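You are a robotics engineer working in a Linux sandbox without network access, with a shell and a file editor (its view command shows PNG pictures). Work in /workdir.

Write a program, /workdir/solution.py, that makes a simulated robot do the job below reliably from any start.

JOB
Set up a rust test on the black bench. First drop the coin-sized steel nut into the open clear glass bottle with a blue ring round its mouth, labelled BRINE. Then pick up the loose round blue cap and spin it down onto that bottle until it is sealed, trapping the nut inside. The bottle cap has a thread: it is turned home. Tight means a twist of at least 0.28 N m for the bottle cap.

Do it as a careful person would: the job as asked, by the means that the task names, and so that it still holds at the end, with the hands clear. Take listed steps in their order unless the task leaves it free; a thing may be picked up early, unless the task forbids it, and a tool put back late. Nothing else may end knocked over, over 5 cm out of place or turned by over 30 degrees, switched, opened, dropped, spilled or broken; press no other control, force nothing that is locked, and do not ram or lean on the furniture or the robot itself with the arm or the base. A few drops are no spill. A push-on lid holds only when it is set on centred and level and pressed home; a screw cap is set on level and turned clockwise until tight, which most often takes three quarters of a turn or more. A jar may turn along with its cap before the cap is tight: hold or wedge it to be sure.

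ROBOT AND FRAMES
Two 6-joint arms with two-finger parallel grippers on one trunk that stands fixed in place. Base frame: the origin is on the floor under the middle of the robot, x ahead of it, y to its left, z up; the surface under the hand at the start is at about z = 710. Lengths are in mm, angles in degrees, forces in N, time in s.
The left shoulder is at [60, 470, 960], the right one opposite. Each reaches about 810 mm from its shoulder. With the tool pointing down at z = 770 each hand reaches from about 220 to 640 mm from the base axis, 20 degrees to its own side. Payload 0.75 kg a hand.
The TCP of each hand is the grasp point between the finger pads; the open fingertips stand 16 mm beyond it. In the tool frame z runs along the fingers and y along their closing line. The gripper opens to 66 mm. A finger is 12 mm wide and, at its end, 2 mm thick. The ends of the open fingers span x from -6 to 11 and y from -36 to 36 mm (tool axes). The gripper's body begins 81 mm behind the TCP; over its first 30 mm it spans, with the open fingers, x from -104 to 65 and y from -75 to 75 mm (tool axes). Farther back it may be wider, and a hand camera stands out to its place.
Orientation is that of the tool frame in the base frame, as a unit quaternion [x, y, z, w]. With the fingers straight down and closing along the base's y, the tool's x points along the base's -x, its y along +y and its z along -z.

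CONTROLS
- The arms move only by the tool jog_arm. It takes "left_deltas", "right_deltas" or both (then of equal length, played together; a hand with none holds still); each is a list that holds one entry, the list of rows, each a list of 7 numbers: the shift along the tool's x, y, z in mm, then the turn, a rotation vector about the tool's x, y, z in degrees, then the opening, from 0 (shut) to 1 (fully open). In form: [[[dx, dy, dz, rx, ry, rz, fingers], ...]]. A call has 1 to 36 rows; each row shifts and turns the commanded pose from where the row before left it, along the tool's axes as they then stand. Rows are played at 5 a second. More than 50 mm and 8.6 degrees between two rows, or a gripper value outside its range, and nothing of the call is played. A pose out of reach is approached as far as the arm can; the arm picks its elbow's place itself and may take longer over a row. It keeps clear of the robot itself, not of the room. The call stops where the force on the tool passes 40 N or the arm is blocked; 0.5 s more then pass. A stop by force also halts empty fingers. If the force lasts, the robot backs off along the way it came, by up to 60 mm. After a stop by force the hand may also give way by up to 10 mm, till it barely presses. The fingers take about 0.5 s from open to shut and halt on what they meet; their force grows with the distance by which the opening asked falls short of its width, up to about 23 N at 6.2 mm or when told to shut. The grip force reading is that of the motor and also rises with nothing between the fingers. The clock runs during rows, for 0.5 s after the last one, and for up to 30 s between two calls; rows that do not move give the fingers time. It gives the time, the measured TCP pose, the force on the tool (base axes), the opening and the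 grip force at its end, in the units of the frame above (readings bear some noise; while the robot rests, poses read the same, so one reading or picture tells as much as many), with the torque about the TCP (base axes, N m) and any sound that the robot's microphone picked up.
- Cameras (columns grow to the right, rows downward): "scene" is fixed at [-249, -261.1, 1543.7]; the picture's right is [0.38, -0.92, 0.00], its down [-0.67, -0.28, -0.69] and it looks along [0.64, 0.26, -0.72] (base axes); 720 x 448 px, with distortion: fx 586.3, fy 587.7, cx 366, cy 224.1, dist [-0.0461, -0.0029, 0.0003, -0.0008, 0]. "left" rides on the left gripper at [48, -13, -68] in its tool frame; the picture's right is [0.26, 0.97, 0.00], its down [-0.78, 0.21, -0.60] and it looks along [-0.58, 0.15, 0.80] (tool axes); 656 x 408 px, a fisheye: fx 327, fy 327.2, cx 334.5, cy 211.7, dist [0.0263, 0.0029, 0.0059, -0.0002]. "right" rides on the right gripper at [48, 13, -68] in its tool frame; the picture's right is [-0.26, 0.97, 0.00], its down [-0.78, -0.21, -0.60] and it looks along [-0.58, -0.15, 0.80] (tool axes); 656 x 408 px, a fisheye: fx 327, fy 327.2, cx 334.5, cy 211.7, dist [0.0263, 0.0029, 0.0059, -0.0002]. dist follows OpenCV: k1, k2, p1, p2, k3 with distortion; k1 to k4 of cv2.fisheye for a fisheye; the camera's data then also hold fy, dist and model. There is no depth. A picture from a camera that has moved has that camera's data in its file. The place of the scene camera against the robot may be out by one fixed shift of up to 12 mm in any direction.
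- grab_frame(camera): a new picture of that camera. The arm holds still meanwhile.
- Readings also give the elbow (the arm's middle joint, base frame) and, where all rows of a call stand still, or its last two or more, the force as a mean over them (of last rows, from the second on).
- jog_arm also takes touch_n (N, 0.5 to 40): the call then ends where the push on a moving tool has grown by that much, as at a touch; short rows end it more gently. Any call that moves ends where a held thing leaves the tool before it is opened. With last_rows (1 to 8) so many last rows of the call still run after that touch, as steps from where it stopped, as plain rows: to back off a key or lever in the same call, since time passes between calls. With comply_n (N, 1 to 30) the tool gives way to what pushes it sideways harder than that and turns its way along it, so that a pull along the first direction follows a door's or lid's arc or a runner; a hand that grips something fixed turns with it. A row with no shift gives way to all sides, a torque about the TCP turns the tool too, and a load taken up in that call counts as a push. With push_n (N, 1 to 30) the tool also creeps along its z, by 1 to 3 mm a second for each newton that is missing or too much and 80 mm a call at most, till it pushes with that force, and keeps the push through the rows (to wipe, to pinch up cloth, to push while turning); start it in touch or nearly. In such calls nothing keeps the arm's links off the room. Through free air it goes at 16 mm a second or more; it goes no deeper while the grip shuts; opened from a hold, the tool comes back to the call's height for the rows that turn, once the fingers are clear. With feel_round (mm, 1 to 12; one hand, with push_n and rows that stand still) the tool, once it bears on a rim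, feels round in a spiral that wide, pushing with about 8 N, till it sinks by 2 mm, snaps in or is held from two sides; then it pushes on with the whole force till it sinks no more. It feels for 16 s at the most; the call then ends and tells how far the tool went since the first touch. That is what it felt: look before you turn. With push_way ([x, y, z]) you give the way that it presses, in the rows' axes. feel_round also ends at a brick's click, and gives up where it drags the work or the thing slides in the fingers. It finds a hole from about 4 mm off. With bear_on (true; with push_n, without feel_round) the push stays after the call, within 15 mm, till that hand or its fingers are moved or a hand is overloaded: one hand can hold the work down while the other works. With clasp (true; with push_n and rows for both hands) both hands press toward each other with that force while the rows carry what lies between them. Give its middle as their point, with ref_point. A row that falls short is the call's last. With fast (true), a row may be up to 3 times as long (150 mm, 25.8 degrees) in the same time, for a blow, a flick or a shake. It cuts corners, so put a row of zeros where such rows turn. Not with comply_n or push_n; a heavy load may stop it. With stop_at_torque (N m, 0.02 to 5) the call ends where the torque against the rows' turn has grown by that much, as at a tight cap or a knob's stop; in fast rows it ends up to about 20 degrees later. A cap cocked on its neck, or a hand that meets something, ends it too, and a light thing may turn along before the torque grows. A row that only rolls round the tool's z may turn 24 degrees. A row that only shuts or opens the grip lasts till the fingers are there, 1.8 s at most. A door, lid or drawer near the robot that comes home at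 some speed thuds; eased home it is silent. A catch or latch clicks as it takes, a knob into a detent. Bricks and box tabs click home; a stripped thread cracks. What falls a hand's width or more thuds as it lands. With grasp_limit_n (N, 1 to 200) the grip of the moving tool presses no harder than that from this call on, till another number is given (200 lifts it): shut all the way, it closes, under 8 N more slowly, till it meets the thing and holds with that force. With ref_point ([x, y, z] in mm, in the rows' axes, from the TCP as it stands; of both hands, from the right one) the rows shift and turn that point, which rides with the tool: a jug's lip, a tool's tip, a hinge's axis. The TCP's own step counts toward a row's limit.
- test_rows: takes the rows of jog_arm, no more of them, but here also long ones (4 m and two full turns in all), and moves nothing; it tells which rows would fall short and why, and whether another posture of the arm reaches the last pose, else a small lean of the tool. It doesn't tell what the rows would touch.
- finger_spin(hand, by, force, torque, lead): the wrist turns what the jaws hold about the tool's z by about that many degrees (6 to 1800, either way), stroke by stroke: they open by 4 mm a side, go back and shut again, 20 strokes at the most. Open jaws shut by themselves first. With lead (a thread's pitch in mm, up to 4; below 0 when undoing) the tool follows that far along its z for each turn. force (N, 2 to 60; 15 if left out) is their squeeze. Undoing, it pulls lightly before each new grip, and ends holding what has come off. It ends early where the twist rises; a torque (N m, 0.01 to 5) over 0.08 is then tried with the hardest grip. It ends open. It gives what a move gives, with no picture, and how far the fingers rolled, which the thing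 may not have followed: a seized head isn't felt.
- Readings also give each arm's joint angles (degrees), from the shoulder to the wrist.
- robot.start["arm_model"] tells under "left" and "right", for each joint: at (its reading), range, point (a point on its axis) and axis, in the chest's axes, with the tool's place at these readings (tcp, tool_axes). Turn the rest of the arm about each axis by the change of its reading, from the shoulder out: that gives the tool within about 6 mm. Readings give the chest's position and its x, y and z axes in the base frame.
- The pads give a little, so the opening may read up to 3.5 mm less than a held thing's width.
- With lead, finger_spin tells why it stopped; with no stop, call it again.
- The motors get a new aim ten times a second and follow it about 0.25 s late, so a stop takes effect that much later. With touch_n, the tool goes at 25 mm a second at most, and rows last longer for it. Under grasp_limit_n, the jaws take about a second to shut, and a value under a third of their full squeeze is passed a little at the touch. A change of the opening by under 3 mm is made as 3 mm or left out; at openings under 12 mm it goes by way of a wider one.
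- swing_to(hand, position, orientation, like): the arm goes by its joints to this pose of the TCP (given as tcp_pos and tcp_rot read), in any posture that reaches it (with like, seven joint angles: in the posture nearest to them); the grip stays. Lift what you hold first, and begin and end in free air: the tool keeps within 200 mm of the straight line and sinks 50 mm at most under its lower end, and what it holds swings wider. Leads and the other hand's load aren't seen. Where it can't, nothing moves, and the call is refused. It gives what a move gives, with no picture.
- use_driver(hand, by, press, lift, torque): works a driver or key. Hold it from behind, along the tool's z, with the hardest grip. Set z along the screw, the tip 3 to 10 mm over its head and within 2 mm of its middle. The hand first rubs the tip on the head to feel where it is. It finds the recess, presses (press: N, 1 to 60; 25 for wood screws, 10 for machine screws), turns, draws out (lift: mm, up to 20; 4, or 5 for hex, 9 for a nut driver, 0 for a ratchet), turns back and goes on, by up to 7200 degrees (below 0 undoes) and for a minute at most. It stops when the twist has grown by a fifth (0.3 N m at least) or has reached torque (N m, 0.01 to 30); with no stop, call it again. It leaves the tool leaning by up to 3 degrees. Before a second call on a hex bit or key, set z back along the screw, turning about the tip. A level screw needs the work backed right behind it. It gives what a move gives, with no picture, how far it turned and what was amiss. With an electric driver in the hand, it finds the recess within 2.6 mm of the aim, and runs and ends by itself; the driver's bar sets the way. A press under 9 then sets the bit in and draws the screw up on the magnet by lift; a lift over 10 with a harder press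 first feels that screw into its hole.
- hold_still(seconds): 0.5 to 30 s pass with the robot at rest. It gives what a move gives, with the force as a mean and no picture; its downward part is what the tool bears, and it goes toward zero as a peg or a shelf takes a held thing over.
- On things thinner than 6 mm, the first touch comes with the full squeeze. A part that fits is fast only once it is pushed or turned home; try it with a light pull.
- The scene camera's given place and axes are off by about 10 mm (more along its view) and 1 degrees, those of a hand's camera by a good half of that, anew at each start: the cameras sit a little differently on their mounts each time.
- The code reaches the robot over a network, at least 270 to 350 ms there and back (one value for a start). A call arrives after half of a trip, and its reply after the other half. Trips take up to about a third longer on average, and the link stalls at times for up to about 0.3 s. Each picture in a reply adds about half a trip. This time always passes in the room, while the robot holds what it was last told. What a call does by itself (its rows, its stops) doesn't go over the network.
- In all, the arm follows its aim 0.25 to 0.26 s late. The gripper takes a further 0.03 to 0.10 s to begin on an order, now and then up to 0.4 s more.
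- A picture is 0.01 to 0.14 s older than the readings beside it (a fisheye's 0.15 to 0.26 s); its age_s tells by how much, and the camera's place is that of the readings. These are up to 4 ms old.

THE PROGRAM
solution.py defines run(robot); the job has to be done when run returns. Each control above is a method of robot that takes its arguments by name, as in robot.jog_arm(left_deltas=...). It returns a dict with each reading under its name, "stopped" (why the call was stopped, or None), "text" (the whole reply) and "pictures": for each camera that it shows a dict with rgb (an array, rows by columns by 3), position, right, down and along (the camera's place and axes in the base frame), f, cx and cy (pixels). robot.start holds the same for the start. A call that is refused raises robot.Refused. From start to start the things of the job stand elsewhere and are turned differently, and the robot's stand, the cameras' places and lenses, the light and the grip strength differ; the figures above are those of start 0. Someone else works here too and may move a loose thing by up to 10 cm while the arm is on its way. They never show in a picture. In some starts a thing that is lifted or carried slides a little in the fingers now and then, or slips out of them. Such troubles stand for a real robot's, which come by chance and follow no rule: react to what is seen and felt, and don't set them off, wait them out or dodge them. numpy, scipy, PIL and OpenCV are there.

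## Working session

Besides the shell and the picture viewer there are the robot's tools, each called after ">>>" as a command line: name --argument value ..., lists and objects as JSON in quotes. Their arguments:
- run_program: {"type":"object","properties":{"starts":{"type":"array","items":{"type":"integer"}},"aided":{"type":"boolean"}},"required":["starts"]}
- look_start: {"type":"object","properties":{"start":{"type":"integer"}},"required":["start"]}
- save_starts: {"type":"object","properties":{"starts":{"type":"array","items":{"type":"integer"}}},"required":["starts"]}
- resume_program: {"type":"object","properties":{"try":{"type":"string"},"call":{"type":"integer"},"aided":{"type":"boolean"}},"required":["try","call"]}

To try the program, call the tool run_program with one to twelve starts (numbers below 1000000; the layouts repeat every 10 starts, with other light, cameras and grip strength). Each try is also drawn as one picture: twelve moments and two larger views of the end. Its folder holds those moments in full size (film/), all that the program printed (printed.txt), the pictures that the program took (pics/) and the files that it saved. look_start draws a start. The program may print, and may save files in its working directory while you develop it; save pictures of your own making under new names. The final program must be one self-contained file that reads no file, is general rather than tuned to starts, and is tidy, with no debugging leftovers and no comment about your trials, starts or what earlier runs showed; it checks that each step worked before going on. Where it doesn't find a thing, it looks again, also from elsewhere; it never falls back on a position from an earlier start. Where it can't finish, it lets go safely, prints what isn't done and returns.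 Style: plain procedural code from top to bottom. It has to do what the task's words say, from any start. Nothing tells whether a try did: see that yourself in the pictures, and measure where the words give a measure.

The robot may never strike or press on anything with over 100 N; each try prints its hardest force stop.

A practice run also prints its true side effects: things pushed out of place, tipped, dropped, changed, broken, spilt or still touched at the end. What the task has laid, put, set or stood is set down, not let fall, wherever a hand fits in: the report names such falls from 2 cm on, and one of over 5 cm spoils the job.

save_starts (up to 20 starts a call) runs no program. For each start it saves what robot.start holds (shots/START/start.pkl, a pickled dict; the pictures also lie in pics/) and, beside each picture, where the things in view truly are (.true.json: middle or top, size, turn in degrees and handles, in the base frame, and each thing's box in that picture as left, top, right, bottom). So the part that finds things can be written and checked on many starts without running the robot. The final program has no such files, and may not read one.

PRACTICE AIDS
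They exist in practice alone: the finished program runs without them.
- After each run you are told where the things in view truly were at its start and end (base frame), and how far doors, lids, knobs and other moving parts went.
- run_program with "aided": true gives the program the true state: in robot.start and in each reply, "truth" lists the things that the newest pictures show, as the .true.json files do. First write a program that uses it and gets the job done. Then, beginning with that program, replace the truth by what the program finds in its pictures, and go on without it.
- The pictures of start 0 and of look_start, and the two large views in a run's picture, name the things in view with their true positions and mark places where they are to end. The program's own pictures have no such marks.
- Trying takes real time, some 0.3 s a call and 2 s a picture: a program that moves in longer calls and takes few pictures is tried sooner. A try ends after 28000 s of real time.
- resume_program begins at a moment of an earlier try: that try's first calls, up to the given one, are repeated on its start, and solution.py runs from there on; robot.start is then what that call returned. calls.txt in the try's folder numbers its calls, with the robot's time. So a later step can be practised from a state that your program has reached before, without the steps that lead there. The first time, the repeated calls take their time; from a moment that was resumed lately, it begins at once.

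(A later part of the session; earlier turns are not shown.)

>>> resume_program --try "037_start219" --call 269 --aided true

```text
start 219: the program ran to its end; ended at 564 s after 1 calls; force stops 0; side effects: reagent is still touched; reagent/cap is still touched; picture: runs/039_start219/film.png
truly, at the start (base frame, mm): nut middle [265.0, -170.0, 714.0], turned 62.0 degrees; lab bottle middle [398.0, -75.0, 780.0], turned 15.0 degrees; bottle cap middle [300.0, 170.0, 718.0], turned -90.0 degrees; conical flask middle [530.0, -20.0, 782.0], turned -90.0 degrees; pad of report forms middle [490.0, -290.0, 714.0], turned -85.0 degrees; marker cap middle [476.0, 146.0, 718.0], turned -176.0 degrees; stirrer plate stir dial middle [573.0, 105.0, 760.0], turned to 0.0 degrees (shut 0.0, open 180.0); petri dish middle [500.0, -140.0, 717.0], turned -90.0 degrees; marker pen middle [471.0, 197.0, 719.0], turned -176.0 degrees; stirrer plate heat dial middle [573.0, 195.0, 760.0], turned to 270.0 degrees (shut 270.0, open 0.0); lab balance tare button middle [641.0, -300.0, 771.0], slid to -0.0 (shut 0.0, open 2.0); lab balance side door middle [760.0, -342.0, 902.0], slid to 0.0 (shut 0.0, open 108.0); measuring cylinder middle [700.0, -40.0, 835.0], turned -90.0 degrees; small lab beaker middle [561.0, 321.0, 748.0], turned -120.0 degrees
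truly, at the end (base frame, mm): lab bottle middle [386.0, -84.0, 787.0], turned 9.0 degrees; bottle cap middle [387.0, -84.0, 853.0], turned 84.0 degrees; conical flask middle [530.0, -20.0, 782.0], turned -90.0 degrees; petri dish middle [500.0, -140.0, 717.0], turned -90.0 degrees; pad of report forms middle [490.0, -290.0, 714.0], turned -85.0 degrees; stirrer plate stir dial middle [573.0, 105.0, 760.0], turned to 0.0 degrees (shut 0.0, open 180.0); measuring cylinder middle [700.0, -40.0, 835.0], turned -90.0 degrees; marker pen middle [471.0, 197.0, 719.0], turned -176.0 degrees; stirrer plate heat dial middle [573.0, 195.0, 760.0], turned to 270.0 degrees (shut 270.0, open 0.0); lab balance tare button middle [641.0, -300.0, 771.0], slid to -0.0 (shut 0.0, open 2.0); balance pan middle [761.0, -240.0, 803.0], turned -90.0 degrees; stirrer plate middle [715.0, 150.0, 760.0], turned -90.0 degrees; lab balance middle [735.0, -240.0, 865.0], turned -90.0 degrees; small lab beaker middle [561.0, 321.0, 748.0], turned -120.0 degrees
truly, parts that move: stirrer plate stir dial turns from 0 (shut) to 180 (open) degrees: 0 at the start, 0 to 0 on the way, 0 at the end; stirrer plate heat dial turns from 270 (shut) to 0 (open) degrees: 270 at the start, 270 to 270 on the way, 270 at the end; lab balance tare button slides from 0 (shut) to 2 (open) mm: -0 at the start, -0 to -0 on the way, -0 at the end; lab balance side door slides from 0 (shut) to 108 (open) mm: 0 at the start, 0 to 0 on the way, 0 at the end
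None [('left', [376.8, -81.8, 829.4], [-2.5, -6.2, 16.4], [0.25, 0.29, -0.02], 57.3, [55.5, 55.3, 0.0, 92.3, -17.6, -59.0, 9.2]), ('right', [395.1, -80.6, 862.8], [-6.4, -5.6, -30.2], [0.8, -0.79, 0.0], 57.0, [50.1, 40.3, 0.0, 66.9, -2.1, 76.4, 91.1])]
[('lab bottle', [386.0, -84.0, 787.0], 2), ('bottle cap', [387.0, -84.0, 853.0], 2)]
```

```bash
cd /workdir && cp dev/final_037.py solution.py
```

```text
(no output)
```

```bash
cd /workdir && cmp solution.py dev/final_037.py && echo same && wc -l solution.py && ls runs | tail -20 && sed -n 262,275p runs/037_start219/calls.txt | cut -c1-400
```

```text
same
1475 solution.py
034_start25
035_start106
035_start12
035_start17
035_start19
035_start24
035_start25
036_start106
037_start210
037_start211
037_start212
037_start213
037_start214
037_start215
037_start216
037_start217
037_start218
037_start219
038_start219
039_start219
262 549.8 s jog_arm
263 552.0 s jog_arm
264 553.8 s jog_arm
265 555.6 s jog_arm
266 557.2 s jog_arm
267 559.7 s jog_arm
268 561.5 s jog_arm
269 563.9 s jog_arm
270 566.7 s jog_arm
271 569.0 s jog_arm
272 572.7 s jog_arm
273 574.5 s jog_arm
274 577.5 s jog_arm
275 579.7 s jog_arm
```

```bash
cd /workdir && sed -n 1,420p solution.py
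```

```text
"""Drop the steel nut into the BRINE bottle, then screw the blue cap down on it.

The arms' readings are some degrees off, so the program first measures each arm against the
bench with its hand camera. All places below are true places, in mm, in the frame so found.
"""
import cv2
import numpy as np
from scipy.optimize import least_squares
from scipy.spatial import cKDTree
from scipy.spatial.transform import Rotation

HANDS = ("left", "right")
BENCH = 710.0
UP = np.array([0.0, 0.0, 1.0])
TIP = 16.0                       # the fingertips stand this far beyond the TCP
FULL_WIDTH = 66.0
WRIST = 200.0                    # from the wrist's middle to the TCP
EASY_STRETCH, LONGEST_STRETCH = 560.0, 592.0     # from the shoulder to the wrist
CLEAR_Z = 897.0                  # a TCP at this height passes over the glassware
NUT_WIDTH, NUT_HEIGHT = 16.0, 8.0
CAP_RADIUS, CAP_HEIGHT = 21.0, 16.0
RING_RADIUS, RING_Z = 21.0, BENCH + 124
BOTTLE_RADIUS, MOUTH_Z = 35.0, BENCH + 140
SEATED_Z = MOUTH_Z + 6.5         # the top of a cap that sits on the start of the thread
HOLD_Z = BENCH + 108             # here the bottle's shoulder fits between the fingers
STAND_X, STAND_Z = 180.0, 840.0  # the front edge of the plate that carries the arms
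TIGHT, AIMED_TWIST = 0.42, 0.56  # N m as read: the 0.28 asked for, the wrist's own friction and a margin

JOINTS = [0, 1, 3, 4, 5, 6]      # the joints that move, among the seven readings
PLAY = np.array([0.08, 1.1, 0.22, 0, 0, 0])          # half of each joint's friction band, degrees
STIFFNESS = np.array([3.5, 3.5, 3, 1, 1, 1])         # N m for each degree that a joint is off its aim
RELUCTANCE = np.array([6, 3.5, 5, 0.3, 0.3, 0.1])    # the last millimetre is left to the wrist

# An arm's errors: joint offsets (6), base shift (3), base tilt (2), camera shift (3) and turn (3).
ERROR_SPREAD = np.array([1.5, 1.5, 1.5, 4, 4, 4, 8, 8, 6, 0.4, 0.4, 6, 6, 8, 0.7, 0.7, 0.7])
VIEW_SPREAD = np.array([0.4, 0.4, 0.4, 0.08, 0.08, 0.08])

MAP_STEP = 1.25
MAP_X, MAP_Y = np.meshgrid(np.arange(130, 630, MAP_STEP), np.arange(-430, 430, MAP_STEP), indexing="ij")
MAP = np.dstack([MAP_X, MAP_Y, np.full_like(MAP_X, BENCH)]).astype(np.float32)


class Unfinished(Exception):
    """A step could not be done; the text says which."""


class Blocked(Unfinished):
    """An arm met something on its way and has backed off."""


# ---------------------------------------------------------------- geometry

def turn(degrees):
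    return cv2.Rodrigues(np.radians(np.asarray(degrees, float)))[0]


def turn_of(rotation):
    return np.degrees(Rotation.from_matrix(rotation).as_rotvec())


def frame(origin=(0, 0, 0), rotation=np.eye(3)):
    pose = np.eye(4)
    pose[:3, :3], pose[:3, 3] = rotation, origin
    return pose


def shifted(pose, shift):
    return frame(pose[:3, 3] + shift, pose[:3, :3])


def partway(start, end, share):
    spin = turn_of(start[:3, :3].T @ end[:3, :3])
    return frame(start[:3, 3] + share * (end[:3, 3] - start[:3, 3]), start[:3, :3] @ turn(share * spin))


def carry(pose, points):
    return np.asarray(points) @ pose[:3, :3].T + pose[:3, 3]


def unit(vectors):
    return vectors / np.linalg.norm(vectors, axis=-1, keepdims=True)


def cross_matrices(vectors):
    return np.cross(np.eye(3), vectors[:, None, :])


def pointing_down(yaw, pitch=0.0, roll=0.0):
    """Fingers down, the camera looking toward the heading yaw; pitch swings the tips back from it."""
    return turn([0, 0, yaw]) @ np.diag([-1.0, 1.0, -1.0]) @ turn([0, pitch, 0]) @ turn([roll, 0, 0])


# ---------------------------------------------------------------- the arms

def read_pose(reading, hand):
    return frame(reading[hand + "_tcp_pos"], Rotation.from_quat(reading[hand + "_tcp_rot"]).as_matrix())


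def camera_pose(picture):
    axes = np.array([picture["right"], picture["down"], picture["along"]]).T
    return frame(picture["position"], Rotation.from_matrix(axes).as_matrix())


def describe_arm(start, hand):
    model = start["arm_model"][hand]
    chest = np.array(start["chest position"], float)
    points = np.array(model["point"])[JOINTS] + chest
    return {
        "hand": hand,
        "side": 1 if hand == "left" else -1,
        "at": np.array(model["at"])[JOINTS],
        "range": np.array(model["range"])[JOINTS],
        "points": points,
        "axes": unit(np.array(model["axis"])[JOINTS]),
        "tool": frame(model["tcp"] + chest, Rotation.from_matrix(np.array(model["tool_axes"]).T).as_matrix()),
        "mount": np.linalg.inv(read_pose(start, hand)) @ camera_pose(start["pictures"][hand]),
        "errors": np.zeros(len(ERROR_SPREAD)),
        "slack": np.zeros(6),
        "grip": 1.0,
        "load": None,
        "pressing": 0.0,
        "q": np.array(model["at"])[JOINTS],
    }


def chain(arm, q):
    """The tool's pose, and each joint's axis and a point on it, at the joint angles q."""
    pose, axes, points = np.eye(4), [], []
    for axis, point, angle in zip(arm["axes"], arm["points"], q - arm["at"]):
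        axes.append(pose[:3, :3] @ axis)
        points.append(carry(pose, point))
        rotation = turn(axis * angle)
        pose = pose @ frame(point - rotation @ point, rotation)
    return pose @ arm["tool"], np.array(axes), np.array(points)


def solve_joints(arm, pose, q):
    """The joint angles near q that put the tool at pose, or as near to it as they get."""
    q = q.copy()
    for _ in range(80):
        now, axes, points = chain(arm, q)
        miss = np.r_[pose[:3, 3] - now[:3, 3], WRIST * np.radians(turn_of(pose[:3, :3] @ now[:3, :3].T))]
        if np.linalg.norm(miss) < 0.005:
            break
        slope = np.c_[np.cross(axes, now[:3, 3] - points), WRIST * axes].T
        step = np.degrees(np.linalg.solve(slope.T @ slope + 9 * np.eye(6), slope.T @ miss))
        q += step * min(1.0, 12 / np.abs(step).max())
    return q


def base_error(arm):
    rotation, shoulder = turn([*arm["errors"][9:11], 0]), arm["points"][1]
    return frame(shoulder - rotation @ shoulder + arm["errors"][6:9], rotation)


def true_tool(arm, q=None):
    return base_error(arm) @ chain(arm, (arm["q"] if q is None else q) + arm["errors"][:6])[0]


def true_mount(arm):
    return frame(arm["mount"][:3, 3] + arm["errors"][11:14], turn(arm["errors"][14:17]) @ arm["mount"][:3, :3])


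def joints_for(arm, pose, near=None):
    """The joint readings at which the tool truly stands at pose."""
    offsets = arm["errors"][:6]
    q = solve_joints(arm, np.linalg.inv(base_error(arm)) @ pose, (arm["q"] if near is None else near) + offsets)
    return (q - offsets + 180) % 360 - 180


def stretch(arm, pose):
    """How far the wrist is from the shoulder with the tool at pose."""
    return np.linalg.norm(carry(pose, [0, 0, -WRIST]) - carry(base_error(arm), arm["points"][1]))


def call(job, control, **arguments):
    """Use a control of the robot and take up its readings."""
    reading = job["reading"] = getattr(job["robot"], control)(**arguments)
    for hand in HANDS:
        arm = job[hand]
        arm["q"] = solve_joints(arm, read_pose(reading, hand), np.array(reading[hand + "_joint angles"])[JOINTS])
    return reading


def settle(job, arm):
    """Wait till the arm stands still."""
    for _ in range(10):
        before = true_tool(arm)
        call(job, "hold_still", seconds=0.6)
        if np.abs(carry(true_tool(arm), [0, 0, -100]) - carry(before, [0, 0, -100])).max() < 0.35:
            break


def rows_between(start, end, count, grip):
    """Rows that lead straight from one pose to another, easing in and out."""
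    shift, spin = end[:3, 3] - start[:3, 3], turn_of(start[:3, :3].T @ end[:3, :3])
    rows, rotation = [], start[:3, :3]
    for share in np.diff((1 - np.cos(np.linspace(0, np.pi, count + 1))) / 2):
        rows.append([*(rotation.T @ shift * share).tolist(), *(spin * share).tolist(), grip])
        rotation = rotation @ turn(spin * share)
    return rows


def drive(job, arm, goal, count):
    """One call toward the joint readings goal. The friction bands are taken up first, so all joints start together."""
    q = arm["q"]
    late = goal - solve_joints(arm, partway(chain(arm, q)[0], chain(arm, goal)[0], 0.7), q + 0.7 * (goal - q))
    first = np.where(np.abs(goal - q) > 0.06, np.sign(goal - q) * PLAY, arm["slack"])
    last = np.where(np.abs(late) > PLAY + 0.05, np.sign(late) * PLAY, first)
    aim, taut = chain(arm, q + arm["slack"])[0], chain(arm, q + first)[0]
    rows = rows_between(aim, taut, min(35 - count, 1 + int(np.abs(first - arm["slack"]).max() / 1.5)), arm["grip"])
    rows += rows_between(taut, chain(arm, goal + last)[0], count, arm["grip"]) + [[0, 0, 0, 0, 0, 0, arm["grip"]]]
    stopped = call(job, "jog_arm", **{arm["hand"] + "_deltas": [rows]})["stopped"]
    moved, lag = arm["q"] - q, np.zeros(6) if stopped else goal + last - arm["q"]
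    steady = (np.abs(moved) > 0.5) & (moved * late > 0) & (not stopped)
    arm["slack"] = np.where(steady, np.sign(moved) * PLAY, np.clip(lag, -PLAY, PLAY))
    arm["strain"] = lag - arm["slack"]
    return stopped


def step_to(job, arm, pose, speed):
    """One call straight toward pose, at up to speed (mm/s); a long way is only begun."""
    way = joints_for(arm, pose) - arm["q"]
    winding = np.abs(way[[0, 3, 5]]).sum()
    if winding > 150:            # so long a turn has to go round the way that the joints can
        halfway = true_tool(arm, arm["q"] + way * 110 / winding)
        pose = frame(partway(true_tool(arm), pose, 110 / winding)[:3, 3], halfway[:3, :3])
    distance, angle = np.linalg.norm(miss_of(arm, pose).reshape(2, 3), axis=1)
    count = max(7.9 * distance / speed, angle / 4.5, min(6, 1.5 * np.sqrt(distance)), 1)
    goal = joints_for(arm, partway(true_tool(arm), pose, min(1.0, 34 / count)))
    return drive(job, arm, goal, min(34, int(np.ceil(count))))


def miss_of(arm, pose):
    """The shift (mm) and the turn (degrees) that still part the tool from pose."""
    now = true_tool(arm)
    return np.r_[pose[:3, 3] - now[:3, 3], turn_of(pose[:3, :3] @ now[:3, :3].T)]


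def move(job, arm, pose, within=8.0, speed=90.0):
    """Take the tool straight to pose; a degree counts as two millimetres. An arm that is held up backs off."""
    weights, hitches, strain, free = np.array([1, 1, 1, 2, 2, 2]), 0, np.zeros(6), arm["q"]
    for _ in range(14):
        miss = np.linalg.norm(miss_of(arm, pose) * weights)
        if miss < within:
            return
        before, rising = arm["q"], miss_of(arm, pose)[2] > 0.7 * miss
        stopped = step_to(job, arm, pose, speed / (1 + hitches))
        short = np.linalg.norm(true_tool(arm, arm["q"] + arm["strain"])[:3, 3] - true_tool(arm)[:3, 3])
        strain = np.zeros(6) if stopped else strain + arm["strain"]
        if stopped or short > min(20.0, max(6.0, 0.7 * miss)):
            hitches += 3 if short > 20 and not rising else 1
        else:
            hitches, strain, free = 0, np.zeros(6), before
        if hitches >= 3:
            arm["slack"] = arm["slack"] + strain
            way = free - arm["q"]
            drive(job, arm, arm["q"] + way * min(1.0, 4 / (np.abs(way).max() + 1e-6)), 10)
            raise Blocked("the %s arm was held up on its way" % arm["hand"])
    if np.linalg.norm(miss_of(arm, pose) * weights) > 2 * within + 4:
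        raise Blocked("the %s arm did not get where it had to go" % arm["hand"])


def place(job, arm, pose, across=0.5, height=1.2, speed=40.0):
    """Take the tool to pose and trim till it is within the given bounds, if it can be."""
    move(job, arm, pose, 4.0, speed)
    weights = np.array([1, 1, 0.6, 1, 1, 0.3])
    for attempt in range(14):
        miss, ease = miss_of(arm, pose), 1 + attempt / 12
        if np.hypot(*miss[:2]) < across * ease and abs(miss[2]) < height * ease and np.hypot(*miss[3:5]) < 0.7 * ease:
            return
        tool, axes, points = chain(arm, arm["q"] + arm["errors"][:6])
        slope = weights[:, None] * np.c_[np.radians(np.cross(axes, tool[:3, 3] - points)), axes].T
        change = np.linalg.solve(slope.T @ slope + np.diag(RELUCTANCE ** 2), slope.T @ (weights * miss))
        drive(job, arm, arm["q"] + 0.85 * change, 1)


def bear_down(job, arm, newtons):
    """Let a tool that rests on something press down on it so much harder (or less hard), without moving."""
    tool, axes, points = chain(arm, arm["q"])
    give = -newtons * np.cross(axes, tool[:3, 3] - points)[:, 2] / 1000 / STIFFNESS
    ends = (tool, chain(arm, arm["q"] + give * np.sign(newtons))[0])[::int(np.sign(newtons))]
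    call(job, "jog_arm", **{arm["hand"] + "_deltas": [rows_between(*ends, 8, arm["grip"])]})
    arm["pressing"] += newtons


def swing(job, arm, goal):
    """Change the arm's posture: go by the joints to the joint readings goal."""
    pose = chain(arm, goal)[0]
    call(job, "swing_to", hand=arm["hand"], position=pose[:3, 3].tolist(), like=np.insert(goal, 2, 0).tolist(),
         orientation=Rotation.from_matrix(pose[:3, :3]).as_quat().tolist())
    arm["slack"] = np.clip(goal - arm["q"], -PLAY, PLAY)


def set_grip(job, arm, width):
    """Open or shut the fingers toward a width; gives the width they then have."""
    arm["grip"] = float(np.clip(width / FULL_WIDTH, 0, 1))
    rows = [[0, 0, 0, 0, 0, 0, arm["grip"]]] * 4
    return call(job, "jog_arm", **{arm["hand"] + "_deltas": [rows]})[arm["hand"] + "_gripper_width"]


# ---------------------------------------------------------------- the hand cameras

def to_pixels(picture, points):
    """Where points, given in the camera's axes, lie in the fisheye picture."""
    across = np.hypot(points[..., 0], points[..., 1]) + 1e-9
    angle = np.arctan2(across, points[..., 2])
    scale = angle * np.polyval([*picture["dist"][::-1], 1], angle ** 2) / across
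    return np.stack([picture["cx"] + picture["f"] * scale * points[..., 0],
                     picture["cy"] + picture["fy"] * scale * points[..., 1]], -1)


def to_rays(picture, pixels):
    """The lines of sight of pixels, in the camera's axes."""
    x, y = (pixels[..., 0] - picture["cx"]) / picture["f"], (pixels[..., 1] - picture["cy"]) / picture["fy"]
    angle = bent = np.hypot(x, y) + 1e-9
    for _ in range(8):
        angle = bent / np.polyval([*picture["dist"][::-1], 1], angle ** 2)
    return np.stack([np.sin(angle) * x / bent, np.sin(angle) * y / bent, np.cos(angle)], -1)


def view_pose(job, view):
    """Where the camera truly was for a view."""
    arm = job[view["hand"]]
    pose = true_tool(arm, view["q"]) @ true_mount(arm)
    return frame(pose[:3, 3] + view["nudge"][:3], turn(view["nudge"][3:]) @ pose[:3, :3])


def on_level(pose, rays, z):
    """Where lines of sight from a camera at pose meet the level z."""
    ways = rays @ pose[:3, :3].T
    return pose[:3, 3] + ways * ((z - pose[2, 3]) / np.minimum(ways[..., 2], -1e-3))[..., None]


def unhidden(job, view, margin):
    """A mask of the picture's pixels that the hand's own fingers do not cover."""
    mask = np.ones(view["rgb"].shape[:2], np.uint8)
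    to_camera = np.linalg.inv(true_mount(job[view["hand"]]))
    sections = [(TIP, -6, 6, 2.5), (-35, -17, 17, 20), (-55, -22, 22, 36), (-85, -26, 26, 42)]
    for side in (1, -1):
        corners = [[[x, side * (view["width"] / 2 + y), z] for x in (back, front) for y in (0, thick)]
                   for z, back, front, thick in sections]
        for near, far in zip(corners, corners[1:]):
            pixels = to_pixels(view, carry(to_camera, near + far))
            cv2.fillConvexPoly(mask, cv2.convexHull(pixels.round().astype(np.int32)), 0)
    return cv2.erode(mask, np.ones((2 * margin + 1, 2 * margin + 1), np.uint8))


def take_view(job, arm):
    settle(job, arm)
    picture = job["robot"].grab_frame(camera=arm["hand"])["pictures"][arm["hand"]]
    return dict(picture, hand=arm["hand"], q=arm["q"], nudge=np.zeros(6),
                width=job["reading"][arm["hand"] + "_gripper_width"])


# ---------------------------------------------------------------- measuring the arms against the bench

def map_bench(job, view):
    """Lay the view flat on the bench and bring out the mottling of the bare bench top."""
    pose = view["mapped_from"] = view_pose(job, view)
    height = pose[2, 3] - BENCH
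    light = np.log(view["rgb"].astype(np.float32).mean(2) + 8)
    smooth, free = cv2.GaussianBlur(light, (0, 0), 1.5), unhidden(job, view, 12)
    pixels = to_pixels(view, (MAP - pose[:3, 3]) @ pose[:3, :3]).astype(np.float32)
    near = np.linalg.norm(MAP[..., :2] - pose[:2, 3], axis=-1) < 1.5 * height
    near &= cv2.remap(free, pixels, None, cv2.INTER_NEAREST) > 0
    level = np.percentile(cv2.remap(smooth, pixels, None, cv2.INTER_NEAREST)[near], 35) if near.any() else 0
    bare = cv2.erode((np.abs(smooth - level) < 0.58).astype(np.uint8), np.ones((7, 7), np.uint8))
    mask = (near & (cv2.remap(bare, pixels, None, cv2.INTER_NEAREST) > 0)).astype(np.float32)
    blurred = cv2.GaussianBlur(light, (0, 0), float(np.clip(0.5 * MAP_STEP * view["f"] / height, 0.3, 2)))
    flat = cv2.remap(blurred, pixels, None, cv2.INTER_LINEAR) * mask
    fine, coarse = (cv2.GaussianBlur(flat, (0, 0), s) / (cv2.GaussianBlur(mask, (0, 0), s) + 1e-4) for s in (1.2, 6))
    view["map"] = np.clip(128 + 700 * (fine - coarse) * mask, 0, 255).astype(np.uint8)
    view["bare"] = mask.astype(np.uint8)


def map_rays(view, spots):
    pose = view["mapped_from"]
    places = MAP[0, 0] + np.c_[spots[:, 1], spots[:, 0], np.zeros(len(spots))] * MAP_STEP
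    return unit((places - pose[:3, 3]) @ pose[:3, :3])


def match_roughly(first, second):
    """Spots of the bench that two maps share, however far the maps are out of register."""
    for view in (first, second):
        if "features" not in view:
            inner = cv2.erode(view["bare"], np.ones((7, 7), np.uint8))
            spots, codes = cv2.SIFT_create(1500, contrastThreshold=0.02).detectAndCompute(view["map"], inner)
            view["features"] = np.array([spot.pt for spot in spots], np.float32), codes
    (spots_a, codes_a), (spots_b, codes_b) = first["features"], second["features"]
    if min(len(spots_a), len(spots_b)) < 20:
        return None
    pairs = [a for a, b in cv2.BFMatcher().knnMatch(codes_a, codes_b, k=2) if a.distance < 0.85 * b.distance]
    a, b = spots_a[[pair.queryIdx for pair in pairs]], spots_b[[pair.trainIdx for pair in pairs]]
    close = np.linalg.norm(a - b, axis=1) * MAP_STEP < 100
    if close.sum() < 12:
        return None
    warp, fitting = cv2.findHomography(a[close], b[close], cv2.RANSAC, 2.0)
    if warp is None or fitting.sum() < 12:
        return None
    return a[close][fitting.ravel() > 0], b[close][fitting.ravel() > 0]


def match_closely(first, second):
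    """Spots of the bench that two maps share, to a fraction of a millimetre."""
    shared = cv2.blur((first["bare"] & second["bare"]).astype(np.float32), (25, 25))
    a = np.argwhere(shared[::14, ::14] > 0.9)[:, ::-1].astype(np.float32) * 14
    if len(a) < 10:
        return None
    b, tracked, _ = cv2.calcOpticalFlowPyrLK(first["map"], second["map"], a, None, winSize=(25, 25), maxLevel=1)
    alike = np.array([
        found and cv2.matchTemplate(cv2.getRectSubPix(first["map"], (25, 25), here),
                                    cv2.getRectSubPix(second["map"], (25, 25), there),
                                    cv2.TM_CCOEFF_NORMED)[0, 0] > 0.62
        for here, there, found in zip(a.tolist(), b.tolist(), tracked.ravel() > 0)], bool)
    return (a[alike], b[alike]) if alike.sum() >= 10 else None


def link_views(job, index, matcher, count):
    """Match a view with the earlier ones that overlap it most."""
```

```bash
cd /workdir && sed -n 420,900p solution.py
```

```text
    """Match a view with the earlier ones that overlap it most."""
    views = job["views"]
    overlaps = [np.count_nonzero(views[index]["bare"] & view["bare"]) for view in views[:index]]
    for earlier in np.argsort(overlaps)[::-1][:count]:
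        spots = matcher(views[index], views[earlier])
        if spots is not None:
            job["links"].append((index, earlier, map_rays(views[index], spots[0]), map_rays(views[earlier], spots[1])))


def camera_slopes(job, view, pose):
    """How a view's camera shifts (mm) and turns (radians) with each of its arm's errors."""
    arm = job[view["hand"]]
    base = base_error(arm)
    tool, axes, points = chain(arm, view["q"] + arm["errors"][:6])
    tool_axes, eye = (base @ tool)[:3, :3].T, pose[:3, 3]
    axes = np.r_[axes @ base[:3, :3].T, np.eye(3)[:2], tool_axes]
    pivots = np.r_[carry(base, points[[0, 1, 2, 3, 4, 5, 1, 1]]), [eye] * 3]
    turns = np.radians(np.c_[np.cross(axes, eye - pivots), axes])
    return np.r_[turns[:6], np.eye(6)[:3], turns[6:8], np.c_[tool_axes, np.zeros((3, 3))], turns[8:]].T


def fit_arms(job, rounds, slackness=1.0):
    """Fit both arms' errors so that all views agree on one level bench top."""
    views, size, noise = job["views"], len(ERROR_SPREAD), 0.003
    own = np.diag([1, 1, 1, *np.radians([1, 1, 1])])
    for round_ in range(rounds):
        poses = [view_pose(job, view) for view in views]
        slopes = np.zeros((len(views), 6, 2 * size + 6 * len(views)))
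        for i, view in enumerate(views):
            first = size * HANDS.index(view["hand"])
            slopes[i, :, first:first + size] = camera_slopes(job, view, poses[i])
            slopes[i, :, 2 * size + 6 * i:2 * size + 6 * i + 6] = own
        values = np.concatenate([job[hand]["errors"] for hand in HANDS] + [view["nudge"] for view in views])
        trust = np.concatenate([ERROR_SPREAD ** -2.0] * 2 + [
            VIEW_SPREAD ** -2.0 / (1 + np.sum((view["nudge"] / VIEW_SPREAD) ** 2) / 30) for view in views])
        normal, pull = np.diag(trust), trust * values
        cutoff = noise * max(1.0, slackness * 0.5 ** round_)
        for i, j, rays_i, rays_j in job["links"]:
            spots = on_level(poses[i], rays_i, BENCH)
            ways, sights = spots - poses[i][:3, 3], spots - poses[j][:3, 3]
            lengths = np.linalg.norm(sights, axis=1)[:, None]
            sights, seen = sights / lengths, rays_j @ poses[j][:3, :3].T
            across = (np.eye(3) - sights[:, :, None] * sights[:, None, :]) / lengths[:, None]
            along = across @ (np.eye(3) - (ways / ways[:, 2:])[:, :, None] * UP)
            slope = np.concatenate([along, -along @ cross_matrices(ways), -across, cross_matrices(seen)], 2)
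            weights = noise ** -2 / (1 + np.sum((sights - seen) ** 2, 1) / cutoff ** 2)
            weighted = (slope * weights[:, None, None]).reshape(-1, 12).T
            both = np.r_[slopes[i], slopes[j]]
            normal += both.T @ (weighted @ slope.reshape(-1, 12)) @ both
            pull += both.T @ (weighted @ (sights - seen).ravel())
        values -= np.linalg.solve(normal, pull)
        for hand, errors in zip(HANDS, values[:2 * size].reshape(2, size)):
            job[hand]["errors"] = errors
        for view, nudge in zip(views, values[2 * size:].reshape(-1, 6)):
            view["nudge"] = nudge


def parking(arm):
    return frame([300, 300 * arm["side"], 1010], pointing_down(0))


def outlooks(arm):
    """Poses high over the bench from which the hand's camera sees all of it, in many postures."""
    side = arm["side"]
    return [frame([x, side * y, z], pointing_down(side * yaw, pitch, side * roll)) for x, y, z, yaw, pitch, roll in (
        (310, 260, 970, 0, 18, 0), (400, 250, 955, -90, 10, 0), (300, 130, 950, 0, 20, 0), (310, 110, 950, 60, 0, 0),
        (290, 50, 945, 0, 5, 0), (330, 90, 950, -45, -20, 0), (330, 130, 955, -70, 0, -20),
        (340, 130, 950, -90, 22, 0), (380, 40, 950, -90, -25, 0), (330, 110, 955, -100, 0, 20),
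        (400, 100, 945, -150, 0, 0), (310, 60, 945, -90, 0, 0))]


def measure_arms(job):
    """Picture the bench from many postures of each arm and fit the arms' errors."""
    for hand in HANDS:
        move(job, job[hand], parking(job[hand]), within=25)
    for hand in HANDS:
        arm = job[hand]
        for pose in outlooks(arm):
            move(job, arm, pose, within=25)
            job["views"].append(take_view(job, arm))
        move(job, arm, parking(arm), within=25)
    for matcher, slackness in ((match_roughly, 30), (match_closely, 4), (match_closely, 1)):
        job["links"] = []
        for index, view in enumerate(job["views"]):
            map_bench(job, view)
            link_views(job, index, matcher, 8)
        fit_arms(job, 10, slackness)


def look(job, arm):
    """Take a view, and refine the arm's measure with the bench that it shows."""
    view = take_view(job, arm)
    map_bench(job, view)
    job["views"].append(view)
    link_views(job, len(job["views"]) - 1, match_closely, 6)
    fit_arms(job, 5, 4)
    return view


# ---------------------------------------------------------------- finding the things

def blue_mask(view):
    """The strongly blue pixels, with the camera's colour cast taken out."""
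    if "blue" not in view:
        rgb = cv2.GaussianBlur(view["rgb"].astype(np.float32), (0, 0), 0.7)
        grey = np.median(rgb[::4, ::4].reshape(-1, 3), axis=0) + 2
        red, _, blue = np.moveaxis(rgb * grey.mean() / grey, 2, 0)
        view["blue"] = ((blue - red) / (blue + red + 30) > 0.2).astype(np.uint8)
    return view["blue"]


def blue_contours(job, view, mode):
    """The contours of the larger blue patches, and a mask of where they are true edges and not cut off."""
    free = unhidden(job, view, 3)
    free[:2], free[-2:], free[:, :2], free[:, -2:] = 0, 0, 0, 0
    contours = cv2.findContours(blue_mask(view), mode, cv2.CHAIN_APPROX_NONE)[0]
    return [contour[:, 0] for contour in contours if len(contour) >= 50], free


def blue_outlines(job, view):
    """The lines of sight along the outer edge of each blue patch, and how much of the patch is hollow."""
    contours, free = blue_contours(job, view, cv2.RETR_EXTERNAL)
    for contour in contours:
        hull = cv2.fillConvexPoly(np.zeros_like(free), cv2.convexHull(contour), 1)
        edge = contour[(free > cv2.erode(hull, np.ones((5, 5), np.uint8)))[contour[:, 1], contour[:, 0]]]
        if len(edge) >= 40:
            yield to_rays(view, edge), 1 - blue_mask(view)[hull > 0].mean()


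def blue_edges(job, view):
    """The lines of sight along all edges of all blue patches."""
    contours, free = blue_contours(job, view, cv2.RETR_LIST)
    edge = np.concatenate([np.zeros((0, 2), int), *contours])
    return to_rays(view, edge[free[edge[:, 1], edge[:, 0]] > 0])


def passing(camera, rays, shape):
    """Where lines of sight pass closest to the axis of a short cylinder, in the cylinder's own axes.

    A shape is the middle of its top (x, y, z), its tilt (about x and y), its radius and its height.
    """
    local = np.linalg.inv(frame(shape[:3], turn([*shape[3:5], 0]))) @ camera
    top, foot = (on_level(local, rays, z)[:, :2] for z in (0, -shape[6]))
    span = foot - top
    share = np.clip(-np.sum(top * span, 1) / (np.sum(span ** 2, 1) + 1e-9), 0, 1)
    return top + share[:, None] * span


def fit_round(camera, rays, guess, spread):
    """Fit a short cylinder to an outline. Gives its shape and the share of its round that the outline bears out."""
    guess, spread = np.array(guess, float), np.array(spread, float)
    pixel = np.linalg.norm(camera[:3, 3] - guess[:3]) / 327

    def gaps(shape):
        return (np.linalg.norm(passing(camera, rays, shape), axis=1) - shape[5]) / pixel - 0.5

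    def misfit(shape, scale):
        gap = gaps(shape)
        return np.r_[np.sign(gap) * scale / 2 * np.sqrt(np.log1p((gap / scale) ** 2)), (shape - guess) / spread]

    shape = guess
    for scale in (8, 1.5):
        shape = least_squares(misfit, shape, args=(scale,), x_scale=np.minimum(spread, 3), max_nfev=25).x
    fitting = np.abs(gaps(shape)) < 1.3 + 0.4 / pixel
    spots = passing(camera, rays[fitting], shape)
    sectors = np.unique(np.floor(np.arctan2(spots[:, 1], spots[:, 0]) * 12 / np.pi))
    return shape, len(sectors) / 24 * min(1.0, fitting.mean() / 0.7)


def find_round(job, view, z, radius, height, hollow):
    """The level blue discs (or rings) of this size whose top is at z: shapes and scores."""
    camera, found = view_pose(job, view), []
    for rays, emptiness in blue_outlines(job, view):
        spots = on_level(camera, rays, z - height / 2)[:, :2]
        middle, span = (spots.min(0) + spots.max(0)) / 2, np.ptp(spots, axis=0).max()
        if (emptiness > 0.35) != hollow or not 1.2 * radius < span < 4.5 * radius:
            continue
        shape, score = fit_round(camera, rays, [*middle, z, 0, 0, radius, height],
                                 [50, 50, 0.03, 0.02, 0.02, 0.2, height / 10])
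        if score > 0.6 and abs(shape[5] - radius) < 1.5:
            found.append((shape, score))
    return found


def find_caps(job, view):
    return find_round(job, view, BENCH + CAP_HEIGHT, CAP_RADIUS, CAP_HEIGHT - 2, False)


def find_rings(job, view):
    return find_round(job, view, RING_Z + 0.75, RING_RADIUS, 1.5, True)


def find_seated_caps(job, view):
    return find_round(job, view, SEATED_Z, CAP_RADIUS, SEATED_Z - RING_Z - 2, False)


def from_ring(job, view, rays):
    """How far from the ring's middle lines of sight pass its level."""
    return np.linalg.norm(on_level(view_pose(job, view), rays, RING_Z)[:, :2] - job["bottle"][:2], axis=1)


def from_held_cap(job, arm, rays):
    """How far from the axis of the held cap lines of sight pass it."""
    camera = np.linalg.inv(arm["seat"]) @ true_mount(arm)
    return np.linalg.norm(passing(camera, rays, np.r_[np.zeros(5), job["cap"][5:]]), axis=1)


def follow_cap(job, view, spread):
    """Note how the cap sits between the fingers now, as the pose of its top in the tool's axes. Tells if it is seen."""
    arm, rays = job[view["hand"]], blue_edges(job, view)
    rays = rays[from_held_cap(job, arm, rays) < CAP_RADIUS + 8]
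    if view_pose(job, view)[2, 3] > MOUTH_Z:
        rays = rays[np.abs(from_ring(job, view, rays) - RING_RADIUS + 3) > 5.5]
    if len(rays) < 100:
        return False
    camera = np.linalg.inv(arm["seat"]) @ true_mount(arm)
    shape, score = fit_round(camera, rays, np.r_[np.zeros(5), job["cap"][5:]], spread)
    if score > 0.3:
        arm["seat"], job["cap"][5:] = arm["seat"] @ frame(shape[:3], turn([*shape[3:5], 0])), shape[5:]
    return score > 0.3


def see_ring(job, view):
    """The ring near its last place, where the fingers and what they hold may hide much of it, or None."""
    arm, whole = job[view["hand"]], nearest(find_rings(job, view), job["bottle"], 150)
    if whole is not None:
        return whole
    rays = np.concatenate([np.zeros((0, 3))] + [rays for rays, _ in blue_outlines(job, view)])
    rays = rays[from_ring(job, view, rays) < RING_RADIUS + 8]
    if arm["load"] == "cap":
        rays = rays[from_held_cap(job, arm, rays) > CAP_RADIUS + 1]
    if len(rays) < 50:
        return None
    shape, score = fit_round(view_pose(job, view), rays, job["bottle"], [10, 10, 0.03, 0.02, 0.02, 0.03, 0.03])
    return shape if score > 0.2 else None


def flatten(view, camera, image, middle, z, reach, step):
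    """The picture laid flat on the level z, in a square round middle."""
    offsets = np.arange(-reach, reach + step / 2, step)
    x, y = np.meshgrid(middle[0] + offsets, middle[1] + offsets, indexing="ij")
    pixels = to_pixels(view, (np.dstack([x, y, np.full_like(x, z)]) - camera[:3, 3]) @ camera[:3, :3])
    return cv2.remap(image, pixels.astype(np.float32), None, cv2.INTER_LINEAR), offsets


def bright_patches(job, view, top, radius):
    """The small bright patches that lie alone at the level top. Gives for each its middle, its brightness
    (0 for the bench, 1 for the patch) in a round of 18 mm, and those pixels' places as complex numbers."""
    camera, grey = view_pose(job, view), view["rgb"].min(2).astype(np.float32)
    smooth = cv2.GaussianBlur(grey, (0, 0), 0.8)
    ground = np.minimum(cv2.medianBlur(smooth.astype(np.uint8), 101), np.percentile(smooth, 60))
    _, _, boxes, middles = cv2.connectedComponentsWithStats((smooth > 1.6 * ground + 25).astype(np.uint8))
    for box, middle in zip(boxes[1:], middles[1:]):
        spot = on_level(camera, to_rays(view, middle), top)
        size = max(box[2:4]) * np.linalg.norm(spot - camera[:3, 3]) / view["f"]
        far = np.linalg.norm(spot[:2] - camera[:2, 3]) > 1.7 * (camera[2, 3] - top)
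        if far or box[4] < 25 or not radius < size < 34:
            continue
        flat, offsets = flatten(view, camera, grey, spot, top, 22, 0.4)
        places = offsets[:, None] + 1j * offsets
        away = np.abs(places)
        dark, bright = np.median(flat[(away > 14) & (away < 20)]), np.percentile(flat[away < radius], 75)
        lit = ((flat > (dark + bright) / 2) & (away < 15)).astype(np.uint8)
        if bright > 1.6 * dark + 25 and lit.sum() > 100:
            body = cv2.fillConvexPoly(np.zeros_like(lit), cv2.convexHull(cv2.findNonZero(lit)), 1) > 0
            centre = places[body].mean()
            yield (spot + [centre.real, centre.imag, 0], (flat[away < 18] - dark) / (bright - dark),
                   places[away < 18] - centre, places[body] - centre)


def find_nuts(job, view):
    """The nuts on the bench: (x, y, top, heading) and scores.

    One that lies flat is a bright hexagon with a dark hole; of one on its side only the top flat is bright.
    """
    found = []
    for spot, light, places, body in bright_patches(job, view, BENCH + NUT_HEIGHT, 9):
        score = np.corrcoef(light, (np.abs(places) < 8.5) & (np.abs(places) > 4.3))[0, 1]
        if score > 0.68 and 150 < len(body) * 0.16 < 340 and light[np.abs(places) < 3].mean() < 0.6:
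            found.append((np.r_[spot, np.degrees(np.angle(np.sum(body ** 6))) / 6], score))
    for spot, light, places, body in bright_patches(job, view, BENCH + NUT_WIDTH, 5):
        yaw = np.angle(-np.sum(body ** 4)) / 4
        places = places * np.exp(-1j * yaw)
        score = np.corrcoef(light, np.maximum(np.abs(places.real), np.abs(places.imag)) < 4.4)[0, 1]
        if score > 0.84 and 60 < len(body) * 0.16 < 100:
            found.append((np.r_[spot, np.degrees(yaw)], score))
    return found


def sunken_nut(job, view):
    """Whether the view shows the nut lying on the bottle's bottom."""
    flat, _ = flatten(view, view_pose(job, view), view["rgb"].min(2).astype(np.float32), job["bottle"],
                      BENCH + 4 + NUT_HEIGHT, 40, 0.4)
    away = np.hypot(*np.meshgrid(*[np.arange(-12, 12.1, 0.4)] * 2))
    scores = cv2.matchTemplate(flat, ((away < 8.7) & (away > 4.3)).astype(np.float32), cv2.TM_CCOEFF_NORMED)
    return scores.max() > 0.65


def upside_down(job, view):
    """Whether the cap on the bench shows its open side: a bright rim round a darker inside."""
    flat, offsets = flatten(view, view_pose(job, view), view["rgb"][..., 2].astype(np.float32), job["cap"],
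                            job["cap"][2], CAP_RADIUS + 1, 0.25)
    rounds = cv2.warpPolar(flat, (len(offsets) // 2, 72), [len(offsets) // 2] * 2, len(offsets) // 2, cv2.INTER_LINEAR)
    away = offsets[len(offsets) // 2:-1]
    inside, rim = rounds[:, (away > 13) & (away < 17)].mean(1), rounds[:, (away > 17.5) & (away < 20.5)].max(1)
    return np.median(inside / (rim + 1)) < 0.85


def map_clutter(job):
    """Mark where other things than those of the job are. What most views agree on lies or stands there."""
    layers, coarse = [], MAP[::4, ::4]
    bottle = np.array([*job["bottle"][:2], RING_Z, 0, 0, BOTTLE_RADIUS, RING_Z - BENCH])
    for view in job["views"]:
        pose = view_pose(job, view)
        pixels = to_pixels(view, (coarse - pose[:3, 3]) @ pose[:3, :3]).astype(np.float32)
        light = cv2.GaussianBlur(np.log(view["rgb"].astype(np.float32).mean(2) + 8), (0, 0), 1.5)
        flat, bare = cv2.remap(light, pixels, None, cv2.INTER_LINEAR), view["bare"][::4, ::4] > 0
        hidden = cv2.remap(unhidden(job, view, 12), pixels, None, cv2.INTER_NEAREST) == 0
        hidden |= np.linalg.norm(coarse[..., :2] - pose[:2, 3], axis=-1) > 1.5 * (pose[2, 3] - BENCH)
        rays = ((coarse - pose[:3, 3]) @ pose[:3, :3]).reshape(-1, 3)
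        behind = np.linalg.norm(passing(pose, rays, bottle), axis=1) < BOTTLE_RADIUS + 3
        hidden |= behind.reshape(hidden.shape)
        if bare.any():
            layers.append(np.ma.array(flat - np.median(flat[bare]), mask=hidden))
    taken = (np.ma.median(np.ma.array(layers), axis=0).filled(1.0) > 0.36).astype(np.uint8)
    for name, reach in (("bottle", 60), ("nut", 20), ("cap", 35)):
        taken[np.linalg.norm(coarse[..., :2] - job[name][:2], axis=-1) < reach] = 0
    taken[coarse[..., 0] < STAND_X + 20] = 0
    _, patches, boxes, _ = cv2.connectedComponentsWithStats(cv2.morphologyEx(taken, cv2.MORPH_OPEN, np.ones((2, 2))))
    job["clutter"] = cKDTree(coarse[(patches > 0) & (boxes[patches, 4] >= 30)][:, :2])


def agreed(job, views, finder, least):
    """The place within reach that most views show for a thing, if at least so many do."""
    found = [shape for view in views for shape, _ in finder(job, view)
             if 170 < shape[0] < 620 and abs(shape[1]) < 450]
    if not found:
        return None
    found = np.array(found)
    together = np.linalg.norm(found[:, None, :2] - found[None, :, :2], axis=2) < 7
    best = together[np.argmax(together.sum(1))]
    if best.sum() < least:
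        return None
    return np.r_[np.median(found[best, :2], axis=0), found[best][-1, 2:]]


def nearest(found, spot, reach):
    """Of the things found in a view, the one nearest to spot, if it lies within reach of it."""
    near = [shape for shape, _ in found if np.linalg.norm(shape[:2] - spot[:2]) < reach]
    return min(near, key=lambda shape: np.linalg.norm(shape[:2] - spot[:2])) if near else None


# ---------------------------------------------------------------- getting about

FINDERS = {"nut": find_nuts, "cap": find_caps, "bottle": find_rings, "capped bottle": find_seated_caps}


def other(job, arm):
    return job[HANDS[arm["hand"] == "left"]]


def is_level(arm):
    """Whether the wrist is bent up, as it is for holding the bottle from the side."""
    return true_tool(arm)[2, 2] > -0.3 and arm["q"][4] < 0


def rise(job, arm):
    """Lift the hand straight up, clear of the glassware."""
    now = true_tool(arm)
    if now[2, 3] < CLEAR_Z - 8:
        move(job, arm, shifted(now, UP * min(30, CLEAR_Z - now[2, 3])), within=5, speed=50)
        move(job, arm, shifted(now, UP * (CLEAR_Z - now[2, 3])))


def park(job, arm):
    """Take the hand up and away to its own side; a level hand first backs off the bottle."""
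    if is_level(arm):
        now = true_tool(arm)
        now[2, 3] = max(now[2, 3], HOLD_Z + 8)
        move(job, arm, now, within=4, speed=30)
        back = shifted(now, -now[:3, 2] * max(0.0, STANDOFF - np.linalg.norm(now[:2, 3] - job["bottle"][:2])))
        move(job, arm, back, within=5, speed=40)
        move(job, arm, shifted(back, UP * max(0.0, SWING_Z - back[2, 3])))
        swing(job, arm, joints_for(arm, parking(arm), np.array([35.0, -12, 112, 0, 80, 35])))
    rise(job, arm)
    move(job, arm, parking(arm), within=25)


def go_over(job, arm, pose):
    """Bring the hand over pose at a clear height, with the other hand out of the way."""
    park(job, other(job, arm))
    rise(job, arm)
    move(job, arm, shifted(pose, UP * max(0.0, CLEAR_Z - pose[2, 3])), within=6)


def search(job, arm, name):
    """Look for a thing from the outlooks, first from those that face its last known place; None if it isn't seen."""
    last = job.get(name.split()[-1], np.array([350.0, 0.0, BENCH]))

    def aside(looker, pose):
        middle = on_level(pose @ true_mount(looker), unit(np.array([0, -0.3, 1])), last[2])
        return np.linalg.norm(middle[:2] - last[:2])

    lookers = (arm, other(job, arm))
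    ranked = [sorted(outlooks(looker), key=lambda pose: aside(looker, pose)) for looker in lookers]
    for share in (slice(0, 3), slice(3, None)):
        for looker, poses in zip(lookers, ranked):
            for pose in poses[share]:
                go_over(job, looker, pose)
                found = agreed(job, [look(job, looker)], FINDERS[name], 1)
                if found is not None:
                    return found
    return None


def find_again(job, arm, name):
    found = search(job, arm, name)
    if found is None:
        raise Unfinished("the %s is nowhere to be seen" % name)
    job[name.split()[-1]] = found


def stays(job, name, seen, reach):
    """Note where a thing was just seen. Tells whether that is within reach of where it was thought to be."""
    if seen is None:
        return False
    shift, job[name] = np.linalg.norm(seen[:2] - job[name][:2]), seen
    return shift < reach


# ---------------------------------------------------------------- choosing how to hold the hand

def box_points(x, y, z):
    return np.array(np.meshgrid(np.linspace(*x, 9), np.linspace(*y, 9), z)).reshape(3, -1).T


BODY_POINTS = np.r_[box_points((-104, 65), (-30, 30), (-81, -111, -140)), box_points((-40, 40), (-75, 75), (-81, -111)),
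                    box_points((-40, 40), (-40, 40), (-170, -200, -240)), box_points((40, 65), (-25, 25), (-58,))]
WIDTHS = {"nut": (3.0, 21.0), "cap": (37.0, 46.0)}
OPENINGS = {"nut": 34.0, "cap": 58.0}
STANDOFF, SWING_Z = 65.0, 950.0
MARGINS = np.array([6, 4, 6, 45, 6, 18])     # degrees kept from the ends of each joint's range
LEAST_BEND = 10                              # a straighter wrist has to whirl round for small moves
HEADINGS = np.arange(180, -180, -10)
LEANS = (0, -8, -14, -20, -26, -32)


def hand_points(pose, opening):
    """Points that fill the hand at pose, its fingers open by so much."""
    fingers = [box_points((-wide, wide), (-opening / 2 - thick, opening / 2 + thick), (z,))
               for z, wide, thick in ((TIP, 6, 3), (-25, 16, 17), (-55, 22, 36))]
    return carry(pose, np.concatenate([BODY_POINTS, *fingers]))


def heading(rotation):
    return np.degrees(np.arctan2(-rotation[0, 1], rotation[1, 1]))


def bearing(arm, point):
    x, y = point[:2] - arm["points"][1][:2]
    return np.degrees(np.arctan2(y, x))


def gap_to_bottle(job, points):
    radius = np.interp(points[:, 2], [MOUTH_Z - 50, RING_Z], [BOTTLE_RADIUS, RING_RADIUS])
    aside = np.linalg.norm(points[:, :2] - job["bottle"][:2], axis=1) - radius
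    return np.where(points[:, 2] > MOUTH_Z, np.hypot(np.maximum(aside, 0), points[:, 2] - MOUTH_Z), aside).min()


def crowding(job, pose, opening, gap=np.inf):
    """The cost of having little room at pose, where gap parts the hand from what the caller minds.

    Clear glass hides its height, so the other things on the bench are all taken to be as tall as the bottle.
    """
    body, hand = carry(pose, BODY_POINTS), hand_points(pose, opening)
    gap = min(gap, np.maximum(body[:, 0] - STAND_X, body[:, 2] - STAND_Z).min(), body[:, 2].min() - BENCH - 5)
    if gap < 4:
        return np.inf
    clutter = np.r_[25, job["clutter"].query(hand[hand[:, 2] < MOUTH_Z + 15, :2], distance_upper_bound=25)[0]]
    touching = np.count_nonzero(clutter < 7)
    return 2 * max(0, 25 - gap) + 1.5 * (25 - clutter.min()) + 150 * (touching > 0) + touching
```

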